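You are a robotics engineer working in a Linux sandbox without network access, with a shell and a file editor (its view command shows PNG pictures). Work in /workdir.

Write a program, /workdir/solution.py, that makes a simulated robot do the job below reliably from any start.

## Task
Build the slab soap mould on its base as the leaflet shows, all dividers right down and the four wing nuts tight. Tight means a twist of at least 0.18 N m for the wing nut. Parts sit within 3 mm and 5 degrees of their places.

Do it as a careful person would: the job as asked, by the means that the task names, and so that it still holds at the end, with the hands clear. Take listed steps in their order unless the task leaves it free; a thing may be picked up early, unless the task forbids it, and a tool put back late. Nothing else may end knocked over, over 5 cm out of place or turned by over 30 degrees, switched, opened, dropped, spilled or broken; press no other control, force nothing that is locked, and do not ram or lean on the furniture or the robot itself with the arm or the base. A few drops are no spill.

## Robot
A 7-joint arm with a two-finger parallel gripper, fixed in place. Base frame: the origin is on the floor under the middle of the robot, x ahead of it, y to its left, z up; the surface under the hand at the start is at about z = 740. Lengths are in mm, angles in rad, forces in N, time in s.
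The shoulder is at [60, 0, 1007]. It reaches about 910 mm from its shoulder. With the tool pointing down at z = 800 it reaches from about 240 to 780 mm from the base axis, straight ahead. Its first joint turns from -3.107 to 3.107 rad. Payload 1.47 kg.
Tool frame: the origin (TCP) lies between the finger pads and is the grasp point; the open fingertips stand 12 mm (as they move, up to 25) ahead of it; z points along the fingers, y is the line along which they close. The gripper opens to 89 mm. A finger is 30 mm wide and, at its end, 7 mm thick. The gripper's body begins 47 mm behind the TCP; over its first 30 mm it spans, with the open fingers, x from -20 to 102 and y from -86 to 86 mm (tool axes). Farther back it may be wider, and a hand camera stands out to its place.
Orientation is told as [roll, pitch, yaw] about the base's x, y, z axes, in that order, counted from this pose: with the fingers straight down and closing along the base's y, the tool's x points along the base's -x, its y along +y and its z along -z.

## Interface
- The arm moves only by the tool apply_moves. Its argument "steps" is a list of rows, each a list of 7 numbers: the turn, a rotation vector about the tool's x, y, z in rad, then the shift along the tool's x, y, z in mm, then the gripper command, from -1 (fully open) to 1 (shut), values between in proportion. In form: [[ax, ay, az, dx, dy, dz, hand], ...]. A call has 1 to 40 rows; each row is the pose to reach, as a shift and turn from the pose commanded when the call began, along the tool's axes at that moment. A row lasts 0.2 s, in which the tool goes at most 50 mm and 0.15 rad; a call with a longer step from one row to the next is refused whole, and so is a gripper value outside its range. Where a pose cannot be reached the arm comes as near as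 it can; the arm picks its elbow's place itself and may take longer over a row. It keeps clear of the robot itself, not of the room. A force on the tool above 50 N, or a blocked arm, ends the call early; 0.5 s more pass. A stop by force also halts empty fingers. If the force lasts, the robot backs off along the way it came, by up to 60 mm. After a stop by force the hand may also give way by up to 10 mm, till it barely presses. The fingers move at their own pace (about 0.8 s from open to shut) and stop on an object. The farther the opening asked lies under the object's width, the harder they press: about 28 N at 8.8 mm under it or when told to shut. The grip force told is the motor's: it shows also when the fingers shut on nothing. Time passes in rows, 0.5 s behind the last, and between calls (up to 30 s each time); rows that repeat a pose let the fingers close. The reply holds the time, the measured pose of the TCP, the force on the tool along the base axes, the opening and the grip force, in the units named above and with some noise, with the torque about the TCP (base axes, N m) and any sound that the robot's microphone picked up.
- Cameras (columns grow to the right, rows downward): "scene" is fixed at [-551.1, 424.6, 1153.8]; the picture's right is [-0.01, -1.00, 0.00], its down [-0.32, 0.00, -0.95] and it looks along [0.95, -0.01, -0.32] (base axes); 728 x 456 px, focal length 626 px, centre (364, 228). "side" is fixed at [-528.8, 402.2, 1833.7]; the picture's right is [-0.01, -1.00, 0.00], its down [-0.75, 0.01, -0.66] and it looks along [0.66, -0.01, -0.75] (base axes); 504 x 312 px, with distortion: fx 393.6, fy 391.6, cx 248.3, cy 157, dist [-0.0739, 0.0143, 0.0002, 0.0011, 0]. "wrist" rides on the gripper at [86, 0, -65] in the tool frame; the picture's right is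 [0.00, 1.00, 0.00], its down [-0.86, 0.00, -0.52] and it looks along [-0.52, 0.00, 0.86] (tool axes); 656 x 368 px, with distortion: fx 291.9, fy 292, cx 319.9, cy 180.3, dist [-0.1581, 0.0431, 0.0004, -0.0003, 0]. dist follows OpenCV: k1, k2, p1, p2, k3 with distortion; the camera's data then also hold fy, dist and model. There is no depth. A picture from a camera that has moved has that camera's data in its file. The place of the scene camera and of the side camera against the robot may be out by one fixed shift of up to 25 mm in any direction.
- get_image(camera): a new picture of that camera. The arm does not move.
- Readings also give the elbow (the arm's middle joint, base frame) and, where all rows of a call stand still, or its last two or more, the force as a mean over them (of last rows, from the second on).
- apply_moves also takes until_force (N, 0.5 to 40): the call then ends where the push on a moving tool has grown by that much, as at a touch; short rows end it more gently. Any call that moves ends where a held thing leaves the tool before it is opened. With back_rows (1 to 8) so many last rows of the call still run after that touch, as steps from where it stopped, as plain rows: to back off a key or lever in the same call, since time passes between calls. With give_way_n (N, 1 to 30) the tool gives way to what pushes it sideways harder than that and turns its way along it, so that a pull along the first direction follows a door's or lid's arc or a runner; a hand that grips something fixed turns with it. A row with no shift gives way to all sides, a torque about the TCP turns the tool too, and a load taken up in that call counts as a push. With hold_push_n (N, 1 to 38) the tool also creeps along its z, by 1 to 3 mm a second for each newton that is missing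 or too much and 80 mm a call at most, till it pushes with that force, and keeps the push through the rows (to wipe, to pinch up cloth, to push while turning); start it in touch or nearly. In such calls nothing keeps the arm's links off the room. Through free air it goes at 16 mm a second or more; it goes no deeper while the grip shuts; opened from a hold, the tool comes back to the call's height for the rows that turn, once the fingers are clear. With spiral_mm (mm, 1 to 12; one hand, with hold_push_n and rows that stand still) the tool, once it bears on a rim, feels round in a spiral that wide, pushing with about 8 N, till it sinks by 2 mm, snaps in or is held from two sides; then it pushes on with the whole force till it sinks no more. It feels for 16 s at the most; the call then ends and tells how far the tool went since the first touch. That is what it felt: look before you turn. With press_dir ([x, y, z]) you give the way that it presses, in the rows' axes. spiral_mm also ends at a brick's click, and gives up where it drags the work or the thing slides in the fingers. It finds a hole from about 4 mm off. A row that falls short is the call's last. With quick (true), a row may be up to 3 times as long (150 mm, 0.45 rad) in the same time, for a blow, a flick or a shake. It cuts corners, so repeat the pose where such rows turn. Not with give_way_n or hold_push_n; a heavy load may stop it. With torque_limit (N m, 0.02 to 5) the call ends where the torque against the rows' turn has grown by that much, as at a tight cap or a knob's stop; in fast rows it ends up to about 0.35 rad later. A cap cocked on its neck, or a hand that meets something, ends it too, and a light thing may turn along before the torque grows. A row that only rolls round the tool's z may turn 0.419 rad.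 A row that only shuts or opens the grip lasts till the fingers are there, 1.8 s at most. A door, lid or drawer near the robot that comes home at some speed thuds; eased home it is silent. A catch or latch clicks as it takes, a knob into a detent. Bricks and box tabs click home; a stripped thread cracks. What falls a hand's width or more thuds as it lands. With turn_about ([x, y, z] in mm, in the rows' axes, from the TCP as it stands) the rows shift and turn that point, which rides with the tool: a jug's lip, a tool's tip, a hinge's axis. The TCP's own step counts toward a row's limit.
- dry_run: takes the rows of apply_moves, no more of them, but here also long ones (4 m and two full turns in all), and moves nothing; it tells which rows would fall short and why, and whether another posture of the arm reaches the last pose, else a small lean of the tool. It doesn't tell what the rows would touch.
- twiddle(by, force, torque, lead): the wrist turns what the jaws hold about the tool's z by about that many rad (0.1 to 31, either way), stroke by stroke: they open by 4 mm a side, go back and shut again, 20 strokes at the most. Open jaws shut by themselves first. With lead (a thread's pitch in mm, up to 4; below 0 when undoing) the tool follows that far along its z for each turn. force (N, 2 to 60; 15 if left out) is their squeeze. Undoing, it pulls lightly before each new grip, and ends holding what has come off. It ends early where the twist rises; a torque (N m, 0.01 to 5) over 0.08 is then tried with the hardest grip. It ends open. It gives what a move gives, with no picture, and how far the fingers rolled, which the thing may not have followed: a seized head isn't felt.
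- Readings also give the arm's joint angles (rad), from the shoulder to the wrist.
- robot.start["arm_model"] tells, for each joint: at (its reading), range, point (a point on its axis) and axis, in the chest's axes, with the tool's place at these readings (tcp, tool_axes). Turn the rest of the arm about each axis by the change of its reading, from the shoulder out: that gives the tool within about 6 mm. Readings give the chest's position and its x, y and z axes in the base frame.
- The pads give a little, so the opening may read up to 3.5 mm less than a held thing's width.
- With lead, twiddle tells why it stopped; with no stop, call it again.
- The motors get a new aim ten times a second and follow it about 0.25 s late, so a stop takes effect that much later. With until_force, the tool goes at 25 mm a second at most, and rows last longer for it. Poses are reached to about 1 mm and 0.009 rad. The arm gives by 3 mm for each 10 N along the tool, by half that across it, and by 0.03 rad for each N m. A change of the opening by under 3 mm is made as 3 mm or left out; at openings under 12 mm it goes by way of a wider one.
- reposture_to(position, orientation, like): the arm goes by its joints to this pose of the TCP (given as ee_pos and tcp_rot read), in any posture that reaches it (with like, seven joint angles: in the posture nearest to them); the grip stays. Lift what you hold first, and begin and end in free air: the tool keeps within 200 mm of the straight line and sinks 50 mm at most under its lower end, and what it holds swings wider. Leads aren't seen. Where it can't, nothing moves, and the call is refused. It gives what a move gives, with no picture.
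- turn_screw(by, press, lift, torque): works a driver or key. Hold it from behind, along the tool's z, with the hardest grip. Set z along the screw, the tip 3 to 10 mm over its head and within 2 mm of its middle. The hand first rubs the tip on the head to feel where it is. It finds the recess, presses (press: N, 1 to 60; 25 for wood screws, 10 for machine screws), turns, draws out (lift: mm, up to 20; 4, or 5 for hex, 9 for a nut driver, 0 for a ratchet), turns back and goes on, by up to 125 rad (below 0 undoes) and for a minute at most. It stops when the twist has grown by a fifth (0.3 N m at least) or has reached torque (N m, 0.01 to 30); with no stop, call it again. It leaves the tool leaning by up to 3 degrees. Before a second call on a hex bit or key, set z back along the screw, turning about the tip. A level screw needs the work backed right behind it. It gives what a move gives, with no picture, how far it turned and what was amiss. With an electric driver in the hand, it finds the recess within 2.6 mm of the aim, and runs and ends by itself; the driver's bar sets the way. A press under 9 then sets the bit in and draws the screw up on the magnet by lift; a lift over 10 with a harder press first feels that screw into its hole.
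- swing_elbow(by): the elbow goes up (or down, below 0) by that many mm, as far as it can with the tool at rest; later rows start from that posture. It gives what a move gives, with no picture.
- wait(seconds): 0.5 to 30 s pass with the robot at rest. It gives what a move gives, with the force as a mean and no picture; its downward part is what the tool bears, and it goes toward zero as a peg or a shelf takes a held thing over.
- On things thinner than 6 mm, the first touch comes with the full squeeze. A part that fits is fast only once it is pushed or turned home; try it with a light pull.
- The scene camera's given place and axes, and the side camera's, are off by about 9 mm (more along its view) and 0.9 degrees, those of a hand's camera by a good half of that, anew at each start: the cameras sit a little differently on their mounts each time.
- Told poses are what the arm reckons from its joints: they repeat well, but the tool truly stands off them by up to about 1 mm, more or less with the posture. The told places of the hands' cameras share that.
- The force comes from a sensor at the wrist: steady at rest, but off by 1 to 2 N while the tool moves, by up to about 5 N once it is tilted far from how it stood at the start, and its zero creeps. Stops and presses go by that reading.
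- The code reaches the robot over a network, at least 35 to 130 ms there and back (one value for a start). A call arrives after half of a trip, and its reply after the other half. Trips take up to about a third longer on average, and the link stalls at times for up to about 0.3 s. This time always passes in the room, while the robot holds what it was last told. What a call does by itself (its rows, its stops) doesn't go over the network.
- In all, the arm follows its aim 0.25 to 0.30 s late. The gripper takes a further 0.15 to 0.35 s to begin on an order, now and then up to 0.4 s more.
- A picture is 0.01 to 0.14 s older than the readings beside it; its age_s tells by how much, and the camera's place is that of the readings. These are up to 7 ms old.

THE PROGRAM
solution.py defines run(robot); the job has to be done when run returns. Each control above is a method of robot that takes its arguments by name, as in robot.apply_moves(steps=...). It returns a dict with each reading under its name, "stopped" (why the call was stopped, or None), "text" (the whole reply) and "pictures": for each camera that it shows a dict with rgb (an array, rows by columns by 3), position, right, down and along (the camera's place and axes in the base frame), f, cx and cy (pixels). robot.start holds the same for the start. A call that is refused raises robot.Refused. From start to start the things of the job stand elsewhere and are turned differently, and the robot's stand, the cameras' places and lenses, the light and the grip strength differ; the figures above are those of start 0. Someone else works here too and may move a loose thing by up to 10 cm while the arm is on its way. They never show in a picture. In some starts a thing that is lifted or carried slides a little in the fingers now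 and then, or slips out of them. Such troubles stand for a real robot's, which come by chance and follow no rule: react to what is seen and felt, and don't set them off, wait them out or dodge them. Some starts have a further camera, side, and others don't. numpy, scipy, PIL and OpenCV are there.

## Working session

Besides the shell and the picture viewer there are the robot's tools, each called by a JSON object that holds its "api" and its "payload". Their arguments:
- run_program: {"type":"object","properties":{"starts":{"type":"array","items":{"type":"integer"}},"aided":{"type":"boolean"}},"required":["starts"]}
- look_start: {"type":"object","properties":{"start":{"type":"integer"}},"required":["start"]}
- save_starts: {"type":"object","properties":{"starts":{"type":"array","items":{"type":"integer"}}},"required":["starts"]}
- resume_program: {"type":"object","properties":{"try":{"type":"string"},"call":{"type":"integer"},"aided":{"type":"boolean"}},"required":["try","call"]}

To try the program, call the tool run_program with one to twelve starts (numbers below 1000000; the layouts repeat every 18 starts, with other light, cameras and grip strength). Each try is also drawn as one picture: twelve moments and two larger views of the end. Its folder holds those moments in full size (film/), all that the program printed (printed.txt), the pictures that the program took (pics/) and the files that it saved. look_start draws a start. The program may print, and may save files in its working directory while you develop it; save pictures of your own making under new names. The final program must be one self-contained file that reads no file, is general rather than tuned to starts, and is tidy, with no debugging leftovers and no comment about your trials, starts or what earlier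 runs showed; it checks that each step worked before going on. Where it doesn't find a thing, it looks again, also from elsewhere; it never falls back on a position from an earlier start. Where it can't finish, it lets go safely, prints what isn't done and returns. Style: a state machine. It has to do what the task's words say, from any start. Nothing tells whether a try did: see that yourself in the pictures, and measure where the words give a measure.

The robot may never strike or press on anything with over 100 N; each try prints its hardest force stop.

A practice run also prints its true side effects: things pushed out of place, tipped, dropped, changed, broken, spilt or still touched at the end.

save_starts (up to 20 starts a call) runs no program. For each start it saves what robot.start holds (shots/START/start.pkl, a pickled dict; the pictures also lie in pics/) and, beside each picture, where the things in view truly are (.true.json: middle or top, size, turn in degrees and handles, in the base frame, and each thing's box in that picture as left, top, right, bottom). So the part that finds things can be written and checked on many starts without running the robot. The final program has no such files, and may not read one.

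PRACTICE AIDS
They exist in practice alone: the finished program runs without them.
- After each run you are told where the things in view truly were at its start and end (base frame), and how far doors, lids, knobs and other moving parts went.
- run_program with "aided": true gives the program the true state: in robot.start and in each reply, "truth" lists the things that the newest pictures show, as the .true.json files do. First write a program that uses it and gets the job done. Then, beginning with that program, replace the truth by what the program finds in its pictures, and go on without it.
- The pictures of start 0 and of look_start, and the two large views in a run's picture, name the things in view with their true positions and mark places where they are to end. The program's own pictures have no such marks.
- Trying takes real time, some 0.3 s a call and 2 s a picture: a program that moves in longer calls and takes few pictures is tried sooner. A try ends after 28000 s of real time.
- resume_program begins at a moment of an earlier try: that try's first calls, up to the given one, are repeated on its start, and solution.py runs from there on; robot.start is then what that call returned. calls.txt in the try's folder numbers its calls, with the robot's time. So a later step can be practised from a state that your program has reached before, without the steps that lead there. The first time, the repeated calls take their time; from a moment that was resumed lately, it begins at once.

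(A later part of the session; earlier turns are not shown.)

```bash
cd /workdir && cat src/75_grasps.py
```

```text
# ---------------------------------------------------------------- planning grips and places

PITCHES = (0.0, 0.17, -0.17, 0.35, -0.35, 0.52, -0.52)
# Where the fingertips may take a part: places along it, and their height over its underside.
HOLDS = {SIDE: [(x, z) for z in (12, 22) for x in (0, 30, -30, 60, -60)],
         END: [(x, z) for z in (12, 24, 34) for x in (0, 25, -25, 50, -50, 68, -68)],
         LONG: [(0, 26), (0, 40), (44, 24), (-44, 24)],
         CROSS: [(0, 26), (0, 40)],
         BAR: [(x, 2.5) for x in (0, 25, -25, 50, -50)]}
SPARE_HOLDS = {SIDE: [(x, 35) for x in (0, 30, -30, 60, -60)],
               END: [],
               LONG: [(0, 52)] + [(x, z) for z in (26, 35) for x in (44, -44, 88, -88, 108, -108)],
               CROSS: [(0, 52)] + [(x, z) for z in (24, 35) for x in (54, -54, 80, -80)],
               BAR: [(x, 7) for x in (0, 25, -25, 50, -50)]}
FLAT_HOLDS = {SIDE: (0, 40, -40, 80, -80), END: (0, 40, -40, 70, -70), BAR: (0, 40, -40, 70, -70),
              LONG: (44, -44, 88, -88, 108, -108), CROSS: (50, -50, 66, -66, 80, -80)}
PLAY = 11.0
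# How high a part is lifted, and how high it arrives over the mouth of its seat or over the bench.
LIFT = 65.0
NUT_LIFT = 30.0
HOVER = 36.0
DESCENT = 45.0
# How much lower than it was taken a part may come to hang in the fingers.
SAG = 27.0
# How far from the bench's edges a nut is set down where there is the room.
NUT_MARGIN = 120.0
NUT_SPAN = NUT.size[0]
NUT_OPENING = NUT_SPAN + PLAY
# The last joint's angle at which the hand begins to turn a nut.
FIRST_ROLL = -1.7


class Grip:
    """The tool's pose in a part's frame, and the part's width between the pads.

    A grip that feels goes on down until the fingers touch what the part lies on. Where the
    fingers would not fit into the mould, the part is let go so many mm short of its seat.
    """

    def __init__(self, tips, width, feels=False, short=0.0):
        self.tool = tips @ FINGERS_DOWN @ pose(z=-tip_reach(width))
        self.width, self.hand = width, hand_boxes(width + PLAY)
        self.feels, self.short = feels, short

    def pinched(self, tool):
        """The tool's pose nearest to the given one in which the pads lie flat on the part."""
        across = self.tool[:3, 1]
        flat = np.eye(3) - np.outer(across, across)
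        ahead = unit(flat @ tool[:3, 2])
        origin = self.tool[:3, 3] + flat @ (tool[:3, 3] - self.tool[:3, 3])
        return np.vstack([np.c_[np.cross(across, ahead), across, ahead, origin], [0, 0, 0, 1]])


def drawn_back(tool, distance):
    """The tool's pose after backing off along its pads, as nearly upward as they allow."""
    across, ahead = tool[:3, 1], tool[:3, 2]
    return pose(*distance * unit(UP - across * across[2] - ahead * abs(across[2]))) @ tool


def leaning_grips(holds, pitches=PITCHES, shifts=(0,), frame=np.eye(4), feels=False):
    """Grips for holds (x, y, z, yaw, width), the upright ones first.

    A shift brings the hold nearer to the fingertips' lower corner.
    """
    rated = []
    for hold, pitch, shift, flip in itertools.product(holds, pitches, shifts, (0, math.pi)):
        x, y, z, yaw, width = hold
        if shift * pitch >= 0:
            lowest = 2.5 + (15 - abs(shift)) * abs(math.sin(pitch))
            tips = frame @ pose(x, y, max(z, lowest), yaw + flip, pitch) @ pose(-shift)
            rated.append((abs(x) / 3 + 2 * abs(z - holds[0][2]) + 60 * abs(pitch),
                          Grip(tips, width, feels)))
    return [grip for _, grip in sorted(rated, key=lambda pair: pair[0])]


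def face_grips(kind, holds):
    return [grip for grip in leaning_grips([(x, 0, z, 0, kind.size[1]) for x, z in holds])
            if grip.hand.at(grip.tool).gaps(kind.solid).min() > 2]


def tab_grips(kind):
    """Grips across a divider's tab, for a hand that leans out of the divider's plane."""
    leans_and_corners = [(0.0, -9, 50), (0.45, -6, 56), (0.8, -4, 58), (0.96, 0.2, 58),
                         (0.8, 0.2, 58), (1.2, 0.2, 60)]
    return [Grip(pose(yaw=side) @ pose(0, y, z, QUARTER, lean) @ pose(15, yaw=flip),
                 2 * kind.solid.halves[1, 0], y > 0, 25.0)
            for lean, y, z in leans_and_corners for side in (0, math.pi) for flip in (0, math.pi)]


def on_face(kind, side):
    """How a part rests on the bench when its +y (side 1) or its -y (side -1) looks up."""
    return pose(0, side * kind.solid.halves[0, 2], kind.size[1] / 2, roll=side * QUARTER)


def edge_grips(kind, places):
    """Grips across the height of a part that lies on one of its faces."""
    width = 46 if kind in DIVIDERS else kind.size[2]
    holds = [(x, 0, z, 0, width) for z in {0, int(kind.size[1] / 8) * 4} for x in places]
    return [grip for side in (1, -1) for grip in leaning_grips(
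        holds, PITCHES[:5], frame=inverse(on_face(kind, side)), feels=kind in DIVIDERS)]


GRIPS = {kind: face_grips(kind, holds) for kind, holds in HOLDS.items()}
GRIPS[NUT] = leaning_grips([(0, 0, 11, 0, 4)], [0.0])
# For parts that have fallen: grips to seat them, to shift them and to stand them up.
SPARE_GRIPS = {kind: GRIPS[kind] + face_grips(kind, SPARE_HOLDS[kind])
               + (tab_grips(kind) if kind in DIVIDERS else []) for kind in HANDLED}
SPARE_GRIPS[NUT] = GRIPS[NUT]
FLAT_GRIPS = {kind: edge_grips(kind, places) for kind, places in FLAT_HOLDS.items()}
RAISING_GRIPS = {kind: edge_grips(kind, (x, -x)) for kind, x in ((SIDE, 80), (END, 65), (BAR, 75))}


def shifting_grips(rest):
    """Grips that only shift a nut. They may stand askew to it, as the pads turn it into line."""
    grips = []
    for skew, off in ((0.0, 8), (0.3, 5), (-0.3, 5)):
        if rest is UPRIGHT:
            holds = [(0, 0, 4, skew, 16), (0, 0, 5, QUARTER + skew, NUT_SPAN)]
            grips += leaning_grips(holds, PITCHES, (-off, off))
            grips += leaning_grips([(x, 0, 11, skew, 4) for x in (-23, 23)], PITCHES[:3])
        else:
            by_tips, by_ends = (0, -4.25, 3, QUARTER + skew, NUT_SPAN), (0, 0, 3, skew, 20)
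            grips += leaning_grips([by_tips], PITCHES, (-off, off), inverse(rest), True)
            grips += leaning_grips([by_ends], PITCHES[:5], (0,), inverse(rest), True)
    return grips


def righting_grips(rest):
    """Grips on the wing tips of a fallen nut, in which it can be turned towards its foot.

    The hand leans towards the wings, and the fingers' lower corner stands beside their tips.
    """
    leans = [(0.175, 12), (0.35, 10), (0.52, 8)][:1 if rest is TIPPED else 3]
    corners = [pose(0, -4.25 - beside, 2.2, QUARTER, -lean) for lean, beside in leans]
    return [Grip(inverse(rest) @ corner @ pose(15), NUT_SPAN, True) for corner in corners]


# Let go like this, a nut falls on its foot.
NEARLY_UPRIGHT = pose(z=6, roll=0.384)
HANDLES = leaning_grips([(0, 0, 32, 0, SIDE.size[1])], [0.0])


def suits(grip, rest):
    """Whether the hand stays over the bench when it takes a part that rests so."""
    bench = Boxes.spanning((-500, 500, -500, 500, -500, 0))
    return grip.hand.at(rest @ grip.tool).gaps(bench).min() > 1


class Transfer:
    """How a part gets to a goal: the grip, and the arm's postures over both ends."""

    def __init__(self, part, grip, over_part, goal, over_goal, seat=None, flip=None):
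        self.part, self.grip, self.over_part = part, grip, over_part
        self.goal, self.over_goal, self.seat, self.flip = goal, over_goal, seat, flip
        self.origin, self.hold = part.frame, grip.tool


class Planner:
    """Finds grips and places that the arm can reach without touching anything."""

    def __init__(self, scene, part, sunk=0, keep_free=NOTHING):
        self.scene, self.part, self.keep_free = scene, part, keep_free
        self.obstacles = scene.obstacles(part, sunk)
        self.grips = (SPARE_GRIPS if part.is_astray else GRIPS)[part.kind]

    def run_from(self, tool, grip, end):
        """The posture at the end of a clear straight run of the tool, or None."""
        is_near = reach_to(tool @ pose(z=-247)) < 715 and tool[2, 2] < 0.1
        if not is_near or grip.hand.at(tool).gaps(self.obstacles).min() < 1:
            return None
        joints = best_posture(np.linspace(tool, end, 4), grip.hand, self.obstacles, 1.0)
        return None if joints is None else joints[-1]

    def taking_from(self, frame, grip):
        return self.run_from(frame @ grip.tool, grip, drawn_back(frame @ grip.tool, LIFT))

    def lowering_to(self, frame, grip, height):
        return self.run_from(frame @ grip.tool, grip, lifted(frame @ grip.tool, height))

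    def takings(self, grips):
        """Those of the grips that can take the part where it is, each with its posture."""
        part = self.part
        for grip in grips:
            if grip not in part.spurned:
                over_part = self.taking_from(part.frame, grip)
                if over_part is not None:
                    yield grip, over_part

    def seatings(self, grip):
        """(goal, posture, seat, flip) for the free seats that the grip allows."""
        scene, kind = self.scene, self.part.kind
        for seat in scene.free_seats(kind):
            target = scene.target(kind, seat)
            if kind is NUT:
                start = bearing_of(target[:3, 3]) - FIRST_ROLL - heading(target @ grip.tool)
                turns = [start] if self.can_screw(target @ pose(yaw=start) @ grip.tool) else []
            else:
                turns = [0.0] if kind in (SIDE, END) else [0.0, math.pi]
            for flip in (pose(yaw=turn) for turn in turns):
                over_goal = self.lowering_to(lifted(target @ flip, grip.short), grip,
                                             scene.entry(kind) + HOVER - grip.short)
                if over_goal is not None:
                    yield target @ flip, over_goal, seat, flip

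    def can_screw(self, tool):
        sweep = np.array([tool @ pose(yaw=roll) for roll in np.arange(-0.5, 4.1, 0.3)])
        hand = hand_boxes(NUT_OPENING)
        return reach_to(tool) < 685 and best_posture(sweep, hand, self.obstacles, 3.0) is not None

    def free_places(self, rest):
        """Poses on the free bench for the part, resting as given, the handiest first."""
        bench, margin = self.scene.bench, NUT_MARGIN * (self.part.kind is NUT)

        def bother(spot):
            x, y = place(inverse(bench), spot[:3, 3])[:2]
            return (abs(reach_to(spot) - 430) + apart(spot, self.part.frame) / 4
                    + 3 * max(margin + x, margin - y, 0))

        spots = sorted((bench @ pose(x, y) for x in np.arange(-900, -90, 30.0)
                        for y in np.arange(60, 400, 30.0)), key=bother)
        turns = np.radians(sorted(range(-150, 181, 30), key=abs))
        goals = [pose(*spot[:3, 3], heading(self.part.frame) + turn) @ rest
                 for spot in spots for turn in turns]
        rooms = self.scene.room_at(self.part.kind.solid, goals, [self.part], self.keep_free)
        return [goal for least, most in ((30, math.inf), (12, 30))
                for goal, room in zip(goals, rooms) if least < room <= most]

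    def edge_places(self):
        """Poses in which the part stands askew on the bench's front edge, one end over it."""
        goals = [self.scene.bench @ pose(x, 15, 0, flip + side * slant)
                 for x in np.arange(-900, -90, 25.0) for flip in (0, math.pi) for side in (-1, 1)
                 for slant in (0.28, 0.38, 0.52, 0.7, 1.0)]
        goals.sort(key=lambda goal: abs(reach_to(goal) - 500) + apart(goal, self.part.frame) / 4
                   + 100 * np.linalg.norm(spin_of(inverse(goal) @ self.part.frame)))
        others = self.scene.things([self.part])
        return [goal for goal in goals if self.part.kind.solid.at(goal).gaps(others).min() > 9]

    def direct(self):
        """The transfer of the part to a seat in one grip, or None."""
        if self.part.kind is NUT and rest_of(self.part) is not UPRIGHT:
            return None
        for grip, over_part in self.takings(self.grips):
            for seating in self.seatings(grip):
                return Transfer(self.part, grip, over_part, *seating)
        return None

    def asides(self, grips, goals, next_grip, falling=np.eye(4), tries=2):
        """For the first few grips, transfers to a place where the next grip can take the part.

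        Once let go there, it may move on by falling.
        """
        for grip, over_part in itertools.islice(self.takings(grips), tries):
            for goal in goals[:600]:
                over_goal = self.lowering_to(goal, grip, DESCENT)
                if over_goal is not None and all(self.taking_from(*taking) is not None for taking
                                                 in ((goal, grip), (goal @ falling, next_grip))):
                    yield Transfer(self.part, grip, over_part, goal, over_goal)
                    break

    def aside(self, *wishes):
        return first_of(self.asides(*wishes))

    def restings(self):
        """Rests on the bench near to the part's own, each with the grips to shift it in."""
        part, upward = self.part, self.part.frame[2, 1]
        if part.kind is NUT:
            return [(rest_of(part), shifting_grips(rest_of(part)))]
        rests = [(UPRIGHT, self.grips)] if abs(upward) < 0.85 else []
        if abs(upward) > 0.45:
            rests.append((on_face(part.kind, np.sign(upward)), FLAT_GRIPS[part.kind]))
        return [(rest, [grip for grip in grips if suits(grip, rest)]) for rest, grips in rests]

    def shift(self):
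        """The transfer of the part, resting as it does, to a handier place, or None."""
        return first_of(self.aside(grips, self.free_places(rest), grips[0])
                     for rest, grips in self.restings())

    def indirect(self):
        """The transfer that brings the part nearer to a state in which it can be seated."""
        return first_of(self.onward_from(*resting) for resting in self.restings())

    def onward_from(self, rest, shifting):
        kind = self.part.kind
        later_rest = rest if kind in DIVIDERS else UPRIGHT
        wanted = first_of(grip for grip in self.grips
                       if suits(grip, later_rest) and any(self.seatings(grip)))
        if wanted is None:
            return None
        transfer, grips = None, [wanted]
        if rest is not later_rest and kind is not NUT:
            grips = [grip for grip in RAISING_GRIPS[kind] if suits(grip, rest)]
            transfer = min(self.asides(grips, self.edge_places(), wanted, tries=8), default=None,
                           key=lambda way: route_length(way.over_part, way.over_goal))
        elif rest is LYING:
            grips = righting_grips(rest)
            transfer = self.aside(grips, self.free_places(NEARLY_UPRIGHT), wanted,
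                                  inverse(NEARLY_UPRIGHT))
        elif rest is TIPPED:
            grips, let_go = righting_grips(rest), lifted(LYING, 4)
            transfer = self.aside(grips, self.free_places(let_go), righting_grips(LYING)[0],
                                  inverse(let_go) @ LYING)
        return transfer or self.aside(shifting, self.free_places(rest), grips[0])

    def drag(self):
        """The transfer in which the shut fingers, bearing on the part, drag it into the open."""
        scene, part = self.scene, self.part
        ignored = [part] + [other for other in scene.loose if other.kind is NUT]
        rated = []
        for angle in heading(part.frame) + np.arange(12) * math.pi / 6:
            steps = np.arange(0, 200, 10)
            moves = [pose(step * math.cos(angle), step * math.sin(angle)) for step in steps]
            rooms = scene.room_at(part.solid, moves, ignored)
            count = np.argmin(np.r_[rooms > min(rooms[0], 2) - 2, False])
            rated += [(min(room, 25) - step / 30 - max(reach_to(move @ part.frame) - 600, 0) / 5,
                       move) for step, move, room in zip(steps, moves[:count], rooms) if step > 15]
        level = pose(*part.solid.frames[0, :3, 3], heading(part.frame))
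        holds = [(x, 0, part.kind.size[1] / 2 + 4 + x * part.frame[2, 0], yaw, 0)
                 for x in (0, 40, -40) for yaw in (0, QUARTER)]
        takings = list(self.takings(leaning_grips(holds, frame=inverse(part.frame) @ level)))
        for _, move in sorted(rated, key=lambda pair: -pair[0]):
            for grip, over_part in takings:
                tool = part.frame @ grip.tool
                if self.run_from(move @ tool, grip, tool) is not None:
                    return Transfer(part, grip, over_part, move @ part.frame, None)
        return None


def plan_transfer(scene, parts):
    """The best transfer for one of the parts, or None."""
    return first_of(way(Planner(scene, part, sunk)) for way, sunk, part
                 in itertools.product((Planner.direct, Planner.indirect), (0, 65), parts))


def plan_clearing(scene, parts):
    """The transfer that takes a fallen part off the mould, to its seat if it is due, or None."""
    space = Boxes.spanning((-158, 158, -106, 106, PLATE, 200)).at(scene.base.frame)
    strays = [part for part in scene.loose if part.is_astray and part.solid.gaps(space).min() < 0]
    return (plan_transfer(scene, [part for part in strays if part in parts])
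            or first_of(Planner(scene, part).shift() for part in strays)
            or plan_drag(scene, strays))


def plan_drag(scene, parts):
    """The transfer that drags one of the fallen parts to where it can be gripped, or None."""
    return first_of(Planner(scene, part, 65).drag() for part in parts if part.is_astray)


def useful_slide(scene, parts, across, ignored):
    """The shift of the mould, clear of all but the ignored parts, that lets parts be seated."""
    home = scene.base.frame

    def worth(slide):
        carry_along(scene.mould, slide @ home)
        planners = [Planner(scene, part) for part in parts]
        if parts[0].kind is NUT:
            count = len(list(planners[0].seatings(GRIPS[NUT][0])))
        else:
            count = any(planner.direct() for planner in planners)
        carry_along(scene.mould, home)
        return count

    best, most = None, worth(np.eye(4))
    enough = len(scene.free_seats(NUT)) if parts[0].kind is NUT else 1
    for sign in (-1, 1):
        slides = [pose(*(sign * step * across)) for step in range(10, 160, 10)]
        rooms = scene.room_at(solids(scene.mould), slides, scene.mould + ignored)
        free = slides[:np.argmin(np.r_[rooms, 0] > 8)]
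        for slide, further in zip(free, free[1:] + free[-1:]):
            if most < enough and (count := worth(slide)) > most:
                best, most = further, count
    return best


def plan_slide(scene, parts):
    """The transfer of the near side board that slides the mould to where a part can be seated.

    If a loose part is in the way of that, the transfer that clears it away.
    """
    handle = min(scene.guides(END), key=lambda side: reach_to(side.frame), default=None)
    taking = handle and first_of(Planner(scene, handle).takings(HANDLES))
    if not taking:
        return None
    slide = useful_slide(scene, parts, handle.frame[:3, 1], [])
    if slide is not None:
        return Transfer(handle, *taking, slide @ handle.frame, None)
    movable = [part for part in scene.loose if part.kind not in DIVIDERS]
    slide = useful_slide(scene, parts, handle.frame[:3, 1], movable)
    if slide is None:
        return None
    slid = solids(scene.mould).at(slide)
    return Planner(scene, min(movable, key=lambda part: part.solid.gaps(slid).min()),
                   keep_free=slid).shift()
```

```bash
cd /workdir && cat src/80_job.py
```

```text
# ---------------------------------------------------------------- the job

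# Views of the bench: the point looked at, and the camera's distance, bearing and pitch.
SURVEY = [(-300, 230, 440, 90, 0.54), (-130, 200, 420, 0, 0.54), (-260, 260, 420, 0, 0.54),
          (-420, 240, 420, 0, 0.45), (-480, 300, 440, 90, 0.6), (-660, 220, 440, 90, 0.54),
          (-480, 240, 420, 180, 0.54), (-620, 240, 420, 180, 0.54), (-760, 220, 420, 180, 0.54),
          (-900, 220, 440, 180, 0.7)]
# Each further survey looks from other places.
SURVEY_SHIFTS = [(0, 0), (30, -70), (-40, 60), (-60, -40)]
# How much nearer the wall may be than the fixed camera shows it.
WALL_DOUBT = 140.0
# How a part may sit in the fingers as it was taken; and its shift and turn between the pads
# after a far slide and after a slight one.
AS_TAKEN = np.array([1.5, 0.3, 0.3, 0.003, 0.002, 0.003])
AS_SLID = ((4.7, 0.077), (1.4, 0.024))
# After a longer slide than this, a picture no longer tells how the part hangs.
LONGEST_SLIDE = 10.0
# Shifts along and across a part by which it is tried in the mouth of its seat.
TRIALS = [(0, 0), (0, 0.9), (0, -0.9), (1.3, 0), (-1.3, 0), (1.3, 0.9), (-1.3, -0.9), (1.3, -0.9),
          (-1.3, 0.9), (2.6, 0), (-2.6, 0), (0, 1.8), (0, -1.8)]
RIGHT_DOWN = 2.5
# The fingers turn a nut as a loose fork, which lets the wings lag by a fixed angle.
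FORK = 13.0
FORK_LAG = 0.29
THREAD_PITCH = 1.25
THREAD_LENGTH = 8.3
HALF_TURN = math.pi - 1e-3
RUNNING_TORQUE = 0.12
# Of this, about 0.1 N m is the pads' friction on the stud.
FINAL_TORQUE = 0.52
# How often the work on one part may go wrong, and how often it may be planned anew.
MOST_SETBACKS = 9
MOST_CHOICES = 40


class Job:
    """The state machine. Each state does one step and returns the state that follows."""

    def __init__(self, robot):
        self.robot, self.arm = robot, Arm(robot)
        self.scene = self.transfer = self.held = self.views = self.last_fetched = None
        self.last_held = np.eye(4)
        self.surveys = self.progress = self.setbacks = self.choices = self.attempts = 0
        self.doubts = []

    def run(self):
        state = self.orient
        while state:
            state = self.step(state)

    def step(self, state):
        try:
            return state()
        except (Setback, self.robot.Refused) as trouble:
            print(f"Setback in {state.__name__}: {trouble}")
            self.setbacks += 1
            return self.recover if self.setbacks <= MOST_SETBACKS else self.give_up

    # ---- means that the states share

    def go_to(self, joints, opening):
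        """Travels to the posture with the part in hand, the fingers no wider than at either end.

        A nut, which would roll if it fell, goes the straight way and not round by the edge.
        """
        arm = self.arm
        if opening < arm.opening:
            arm.set_opening(opening)
        hand = hand_boxes(max(arm.width, 0))
        if self.held:
            kind, held = self.held.kind, inverse(self.transfer.hold)
            sagged = kind.solid.at(held @ pose(z=-min(SAG, kind.size[2] / 2))).grown(-10)
            hand = Boxes.joined([hand, kind.solid.at(held), sagged])
        stations = beeline(arm.joints, joints) if self.held and self.held.kind is NUT else ()
        route = find_route(arm.joints, joints, hand, self.scene.obstacles(self.held), stations)
        if route is None:
            raise Setback("no clear way for the arm")
        arm.travel(route)
        if opening > arm.opening:
            arm.set_opening(opening)

    def view_of(self, point, distance, bearing, pitch, opening=WIDEST):
        """A picture of the point, or None if the arm can't get there."""
        tool = aimed_at(point, distance, bearing, pitch)
        joints = best_posture(tool, hand_boxes(opening), self.scene.obstacles(), 12)
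        if joints is None:
            return None
        self.go_to(joints[0], opening)
        return self.arm.picture()

    def circle(self, point, distance, pitch):
        """Pictures of the point from all round, more slanted where the reach calls for it."""
        views = [first_of(self.view_of(point, distance, bearing_of(point) + turn, pitch - slant)
                          for slant in (0, 0.25, 0.5)) for turn in (-2.3, -0.8, 0.8, 2.3)]
        return [view for view in views if view]

    def look_at(self, point, distance):
        """Pictures of the point from all round, and from straight above."""
        above = self.view_of(point, distance, bearing_of(point), 0.54)
        return self.circle(point, distance, 0.1) + ([above] if above else [])

    def tour(self, stations):
        bench = self.scene.bench @ pose(*SURVEY_SHIFTS[self.surveys % len(SURVEY_SHIFTS)])
        views = [self.view_of(place(bench, [x, y, 0]), distance,
                              heading(bench) + math.radians(bearing), pitch)
                 for x, y, distance, bearing, pitch in stations]
        return [view for view in views if view]

    def is_holding(self):
        return self.arm.width > 1.5 and "left the tool" not in (self.arm.stopped or "")

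    def check_held(self):
        if not self.is_holding():
            raise Setback(f"the {self.held.kind.name} has left the fingers")

    def note_released(self):
        if self.held:
            self.held, self.last_held = None, self.arm.tool @ inverse(self.transfer.hold)

    def let_go(self):
        self.note_released()
        self.arm.set_opening(max(self.transfer.grip.width, self.arm.width) + PLAY)
        self.arm.glide(drawn_back(self.arm.aim, LIFT), step=15)

    def note_built(self):
        scene, transfer, part = self.scene, self.transfer, self.transfer.part
        part.frame = scene.target(part.kind, transfer.seat) @ transfer.flip
        part.seat = transfer.seat @ transfer.flip
        scene.loose.remove(part)
        scene.built.append(part)

    def note_unseated(self):
        part = self.scene.built.pop()
        part.seat, part.is_astray = None, True
        self.scene.loose.append(part)

    # ---- finding things

    def orient(self):
        """Finds the bench: roughly from afar, then the wall by it from well to its left."""
        arm = self.arm
        fixed = [View(self.robot.get_image(camera="scene")["pictures"]["scene"], Lens())]
        balance_on_brightest(fixed)
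        bench = find_bench(fixed) @ pose(-WALL_DOUBT)
        shoulder, hand = place(inverse(bench), [SHOULDER, arm.tool[:3, 3]])[:, 0]
        bench = bench @ pose(max(0, shoulder + 250, hand + 50))
        self.scene = Scene(bench)
        views = []
        for station in SURVEY:
            views += self.tour([station])
            if 0 < len(views) < 3:
                balance_on_brightest(views)
                wall = place(inverse(bench), find_bench(views)[:3, 3])[0]
                self.scene = Scene(bench @ pose(wall))
        balance_on_brightest(views)
        self.scene.bench = find_bench(views)
        self.surveys += 1
        self.scene.update(views)
        self.views = views
        return self.calibrate

    def calibrate(self):
        """Learns closely how the camera sits, from near views with the hand turned all round."""
        scene = self.scene
        near = self.circle(place(scene.base.frame, [0, 0, PLATE + 15]), 167, 0.0)
        parts = [part for part in scene.parts if part.kind is not NUT]
        calibrate(parts, self.views + near, (4, 2, 1.2, 1.2))
        return self.choose

    def survey(self):
        """Looks the whole bench over again, and from nearer where a part was last fetched."""
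        views = [] if self.last_fetched is None else self.look_at(self.last_fetched, 320)
        views += self.tour(SURVEY)
        self.surveys += 1
        self.scene.update(views)
        for part in self.scene.loose:
            turn_right_way_up(part, self.last_held)
        return self.choose

    def choose(self):
        scene = self.scene
        kind = scene.due()
        if kind is None:
            return self.finish
        if len(scene.built) > self.progress:
            self.progress, self.setbacks, self.choices = len(scene.built), 0, 0
        self.choices += 1
        if self.choices > MOST_CHOICES:
            return self.give_up
        parts = [part for part in scene.loose if part.kind is kind]
        parts.sort(key=lambda part: -part.middle[2] * part.is_astray)
        if not parts:
            raise Setback(f"no {kind.name} is to be seen")
        self.transfer = (plan_clearing(scene, parts) or plan_transfer(scene, parts)
                         or plan_slide(scene, parts) or plan_drag(scene, parts))
        if self.transfer:
            return self.sight if self.transfer.part.needs_sight else self.approach
        if all(part.is_astray for part in parts):
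            raise Setback(f"there is no way to bring a {kind.name} to its place")
        for part in parts:
            part.is_astray = True
        return self.choose

    def sight(self):
        return self.sight_nut if self.transfer.part.kind is NUT else self.sight_fallen

    def sight_fallen(self):
        """Looks at a fallen part from close by, which tells how it rests."""
        part = self.transfer.part
        views = self.look_at(part.middle, 260)
        if len(views) > 1 and settle(part, views, solids(self.scene.parts, part)) < 0.55:
            raise Setback(f"the {part.kind.name} is not where it was")
        part.needs_sight = False
        return self.choose

    def sight_nut(self):
        """Looks at a nut from close above, which tells how it lies."""
        nut = self.transfer.part
        middle = nut.middle
        for distance, pitch, turn in itertools.product((165, 240), (0.54, 0.8),
                                                       (0, -0.8, 0.8, -1.6, 1.6, -2.4, 2.4)):
            view = self.view_of(middle, distance, bearing_of(middle) + turn, pitch, NUT_OPENING)
            if view:
                seen, overlap = fit_nut(view, middle, self.scene.bench)
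                if overlap < 0.68:
                    break
                nut.frame, nut.needs_sight = seen.frame, False
                return self.choose
        raise Setback("the wing nut is not where it was")

    # ---- fetching a part

    def approach(self):
        arm, scene, transfer, part = self.arm, self.scene, self.transfer, self.transfer.part
        self.go_to(transfer.over_part, transfer.grip.width and transfer.grip.width + PLAY)
        view, before, others = arm.picture(), part.frame, solids(scene.parts, part)
        self.last_fetched = part.middle
        if part.seat is not None:
            is_there = scene.refit_mould([view], NOTHING, on_table(1.5, 0.008))
            transfer.goal = transfer.goal @ inverse(before) @ part.frame
        elif part.kind is NUT:
            is_there = Patch(view, part.frame[:3, 3], scene.bench).overlap(part) > 0.4
        elif part.is_astray:
            is_there = fit([part], [view], others, CLOSELY_PLACED / 3, Creases) > 0.35
        else:
            is_there = fit([part], [view], others, on_table(2, 0.015)) > 0.45
        if not is_there:
            raise Setback(f"the {part.kind.name} is not where it was")
        return self.grasp if transfer.grip.width else self.drag

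    def grasp(self):
        arm, transfer, part, grip = self.arm, self.transfer, self.transfer.part, self.transfer.grip
        tool = part.frame @ grip.tool
        arm.glide(drawn_back(tool, 38))
        arm.glide(tool, step=5, until_force=5)
        if np.linalg.norm(arm.tool[:3, 3] - tool[:3, 3]) > 3 and arm.tool[2, 3] > tool[2, 3] + 2:
            part.spurned.append(grip)
            raise Setback(f"the fingers met something by the {part.kind.name}")
        if part.kind is not NUT and not part.is_astray:
            view = arm.picture()
            if share_of_top(part, [view], [bench_colour(view)]) > 0.1:
                raise Setback(f"the {part.kind.name} is not between the fingers as it should be")
        if grip.feels and not arm.stopped:
            arm.glide(drawn_back(arm.aim, -7), step=1, until_force=2)
        arm.set_opening(0)
        any_hold_does = part.kind is NUT and transfer.seat is None
        if not (self.is_holding() and (any_hold_does or abs(arm.width - grip.width) < 2.5)):
            part.spurned.append(grip)
            raise Setback(f"the fingers missed the {part.kind.name}")
        if part.seat is not None:
            return self.slide
        self.held, self.attempts = part, 0
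        transfer.hold = grip.pinched(inverse(part.frame) @ arm.tool)
        arm.rise(NUT_LIFT if part.kind is NUT else LIFT, step=12)
        self.check_held()
        return self.carry

    def slide(self):
        """Slides the mould along the bench by its near side board."""
        arm, scene, transfer = self.arm, self.scene, self.transfer
        start = arm.tool
        shift = pose(*(transfer.goal - transfer.part.frame)[:3, 3])
        arm.glide(shift @ arm.aim, step=5, until_force=30)
        carry_along(scene.mould, pose(*(arm.tool - start)[:2, 3]) @ scene.base.frame)
        self.let_go()
        if not scene.refit_mould([arm.picture()], NOTHING, on_table(3, 0.03)):
            raise Setback("the mould did not slide as meant")
        return self.choose

    def drag(self):
        """Bears on a fallen part with the shut fingers and drags it along."""
        arm, transfer, part = self.arm, self.transfer, self.transfer.part
        start = part.frame @ transfer.grip.tool
        arm.glide(lifted(start, 25), step=10, until_force=5)
        arm.rise(-40, step=1.5, until_force=4)
        arm.follow([arm.aim] * 4, hold_push_n=7, press_dir=arm.downward)
        arm.glide(transfer.goal @ inverse(part.frame) @ arm.aim, step=4, hold_push_n=7,
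                  press_dir=arm.downward)
        part.frame = pose(*(arm.tool - start)[:2, 3]) @ part.frame
        arm.rise(LIFT, step=15)
        return self.sight

    def carry(self):
        self.go_to(self.transfer.over_goal, 0)
        self.check_held()
        return self.set_down if self.transfer.seat is None else self.align

    def set_down(self):
        """Sets the part down on the bench, or back where it came from."""
        arm, transfer, part = self.arm, self.transfer, self.held
        tool = transfer.goal @ transfer.hold
        if arm.glide(lifted(tool, 8), step=5, until_force=4):
            arm.glide(lifted(tool, -7), step=1.5, until_force=3)
        self.check_held()
        part.frame = transfer.goal
        self.let_go()
        if transfer.goal is transfer.origin:
            return self.survey
        return self.sight if part.kind is NUT or part.is_astray else self.choose

    # ---- building a part in

    def align(self):
        """Measures, in one picture, the part in the hand and the place that it goes to."""
        arm, scene, transfer, part = self.arm, self.scene, self.transfer, self.held
        view = arm.picture()
        part.frame = arm.tool @ inverse(transfer.hold)
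        if part.kind is not NUT:
            self.refit_held(view)
        if not scene.refit_mould([view], part.solid, on_table(1.5, 0.008)):
            raise Setback("the mould is not where it was")
        self.attempts += 1
        return self.start_thread if part.kind is NUT else self.enter

    def refit_held(self, view):
        """Learns how the part sits in the fingers, in which it may have slid."""
        part = self.held
        slid = Part(part.kind, part.frame)
        part.is_held = slid.is_held = True
        across = abs(self.transfer.grip.tool[:3, 1])
        marks = Edges if across[1] > 0.9 else Creases
        far, slight = (np.r_[0.3 + shift * (1 - across), 0.003 + turn * across]
                       for shift, turn in AS_SLID)
        share = fit([part], [view], NOTHING, slight if part.is_astray else AS_TAKEN, marks)
        fit([slid], [view], NOTHING, far, marks)
        slid_share = fit([slid], [view], NOTHING, slight, marks)
        part.is_held = False
        has_slid = slid_share > share + 0.2
        if max(share, slid_share) < 0.35 or (
                has_slid and np.linalg.norm(slid.middle - part.middle) > LONGEST_SLIDE):
            raise Setback(f"the {part.kind.name} has slid too far in the fingers")
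        if has_slid:
            part.frame = slid.frame
        self.transfer.hold = inverse(part.frame) @ self.arm.tool

    def seated_tool(self, along=0.0, across=0.0):
        transfer = self.transfer
        target = self.scene.target(transfer.part.kind, transfer.seat)
        return target @ pose(along, across) @ transfer.flip @ transfer.hold

    def try_again(self, trouble, most=3):
        """Draws the part out to where it is measured anew, up to so many attempts in one grip."""
        height = self.seated_tool()[2, 3] + self.scene.entry(self.held.kind) + HOVER
        self.arm.rise(height - self.arm.aim[2, 3], step=6)
        self.check_held()
        if self.attempts >= most:
            raise Setback(trouble)
        return self.align

    def ease_down(self, level):
        """Lowers the part lightly, yielding to what pushes it aside. Tells if it got there."""
        arm, unloaded = self.arm, self.arm.force
        for _ in range(5):
            if arm.rise(level - arm.aim[2, 3], step=1.5, until_force=1.8):
                return True
            aside = (arm.force - unloaded)[:2]
            if np.linalg.norm(aside) < 0.4:
                break
            arm.glide(pose(*0.6 * unit(aside), 1.5) @ arm.aim)
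        return False

    def enter(self):
        """Tries the part in the mouth of its seat, here and there, until it goes in.

        If it touches well before the mouth, it has slid down in the fingers by that much.
        """
        arm, transfer, kind = self.arm, self.transfer, self.held.kind
        entry = self.scene.entry(kind)
        for trial in TRIALS:
            seated = self.seated_tool(*trial)
            arm.glide(lifted(seated, max(entry + 18, arm.aim[2, 3] - seated[2, 3])), step=5)
            if not (arm.glide(lifted(seated, entry + 12), step=3, until_force=3)
                    and arm.creep(lifted(seated, entry + 9), step=3, until_force=3)):
                transfer.hold = lifted(transfer.hold, arm.tool[2, 3] - seated[2, 3] - entry)
                break
            if self.ease_down(seated[2, 3] + entry - 8):
                return self.insert
            self.check_held()
        return self.try_again(f"the {kind.name} does not enter its seat")

    def push_down(self, level, forces, lowest=-10):
        """Pushes down until something bears, harder if that is over the level. Tells how far."""
        arm = self.arm
        for force in forces:
            arm.rise(level + lowest - arm.aim[2, 3], step=3, until_force=force)
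            if arm.tool[2, 3] < level + RIGHT_DOWN:
                break
        return arm.tool[2, 3] - level

    def insert(self):
        """Pushes the part home. If it stops early, it may have slid in the fingers."""
        kind = self.held.kind
        level, short = self.seated_tool()[2, 3], self.transfer.grip.short
        height = self.push_down(level, (7, 12), short or -10)
        self.check_held()
        if height > SAG + 5:
            return self.try_again(f"the {kind.name} does not go down", 1)
        self.let_go()
        self.note_built()
        self.scene.refit_mould([self.arm.picture()], NOTHING, on_table(1.5, 0.008))
        return self.press if abs(height) > RIGHT_DOWN or kind in DIVIDERS else self.choose

    def press(self):
        """Presses on the part that was built in last, which shows that it is right down."""
        arm, part = self.arm, self.scene.built[-1]
        presses = leaning_grips([(0, 0, part.kind.size[2], QUARTER, 0)], PITCHES[:3])
        for grip, over_part in Planner(self.scene, part).takings(presses):
            tool = part.frame @ grip.tool
            self.go_to(over_part, 0)
            arm.glide(lifted(tool, 20), step=10, until_force=6)
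            height = self.push_down(tool[2, 3], (6, 20))
            arm.rise(LIFT, step=15)
            if abs(height) > RIGHT_DOWN:
                self.note_unseated()
                raise Setback(f"the {part.kind.name} is not right down in its seat")
            break
        return self.choose

    # ---- screwing a nut on

    def start_thread(self):
        """Lets the nut slide onto its stud, turns it into the thread and tries it with a pull."""
        arm = self.arm
        seated, entry = self.seated_tool(), self.scene.entry(NUT)
        on_stud = seated[2, 3] + entry - 4
        arm.glide(lifted(seated, entry + 4), step=5, until_force=4)
        arm.rise(-17, step=1.5, until_force=3)
        if arm.tool[2, 3] > on_stud:
            arm.follow([arm.aim] * 2, hold_push_n=5, spiral_mm=4, press_dir=arm.downward)
        self.check_held()
        if arm.tool[2, 3] < on_stud and apart(arm.tool, seated) < 5.5:
            arm.roll(HALF_TURN, 0.2, hold_push_n=4)
            if not arm.rise(7, step=1.0, until_force=4):
                self.held, self.attempts = None, 0
                arm.set_opening(NUT_OPENING)
                arm.rise(seated[2, 3] + THREAD_LENGTH - arm.aim[2, 3])
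                return self.run_down
        return self.try_again("the wing nut does not go on its stud")

    def rolled(self):
        """How far the hand has turned from where it began on this nut."""
        return wrap(heading(self.seated_tool()) - heading(self.arm.tool) - 1.8) + 1.8

    def regrip(self, roll, opening):
        """Opens the fingers, turns them by the angle and closes them round the wings again."""
        arm = self.arm
        arm.set_opening(NUT_OPENING)
        arm.roll(roll, 0.4)
        arm.set_opening(opening)

    def run_down(self):
        """Turns the nut on by half a turn, unless it comes to bear."""
        self.attempts += 1
        if self.attempts > 24:
            raise Setback("the wing nut does not come down")
        self.regrip(-HALF_TURN if self.rolled() > 2.6 else 0.0, FORK)
        is_free = self.arm.roll(min(math.pi - self.rolled(), HALF_TURN), 0.3, THREAD_PITCH,
                                torque_limit=RUNNING_TORQUE)
        return self.run_down if is_free else self.tighten

    def tighten(self):
        arm = self.arm
        self.regrip(-FORK_LAG, 0)
        if arm.roll(1.1, 0.05, THREAD_PITCH, torque_limit=FINAL_TORQUE):
            return self.run_down
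        if self.attempts * THREAD_PITCH / 2 < THREAD_LENGTH - 3:
            self.doubts.append("a wing nut jams before it is down")
        arm.set_opening(NUT_OPENING)
        arm.rise(LIFT, step=15)
        self.note_built()
        return self.choose

    # ---- the end, and getting out of trouble

    def finish(self):
        self.withdraw()
        print("Not done: " + ", ".join(self.doubts) if self.doubts else "The mould is built.")
        return None

    def withdraw(self):
        """Opens the fingers a little if they are shut, and lifts them clear of the bench."""
        arm = self.arm
        self.note_released()
        arm.set_opening(arm.opening or arm.width + PLAY)
        if arm.tool[2, 3] < TABLE + 200:
            arm.rise(TABLE + 200 - arm.tool[2, 3], step=10, until_force=15)

    def recover(self):
        """Puts back what is still in the hand, and looks again."""
        transfer = self.transfer
        self.arm.rest(1.0)
        if self.held and self.is_holding():
            transfer.goal, transfer.over_goal = transfer.origin, transfer.over_part
            transfer.seat = None
            return self.carry
        self.withdraw()
        return self.survey if self.scene and self.scene.base else self.orient

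    def give_up(self):
        """Lowers what is in the hand until it rests, lets go and tells what is left undone."""
        arm = self.arm
        try:
            if self.held and self.is_holding():
                arm.rise(TABLE - arm.tool[2, 3], step=5, until_force=4)
            self.withdraw()
        except self.robot.Refused as trouble:
            print(f"The hand could not be withdrawn: {trouble}")
        built = [part.kind for part in self.scene.built] if self.scene else []
        undone = [f"{len(seats) - built.count(kind)} x {kind.name}"
                  for kind, seats in SEATS.items() if built.count(kind) < len(seats)]
        print("Not done:", ", ".join(undone + self.doubts))
        return None


def run(robot):
    Job(robot).run()
```

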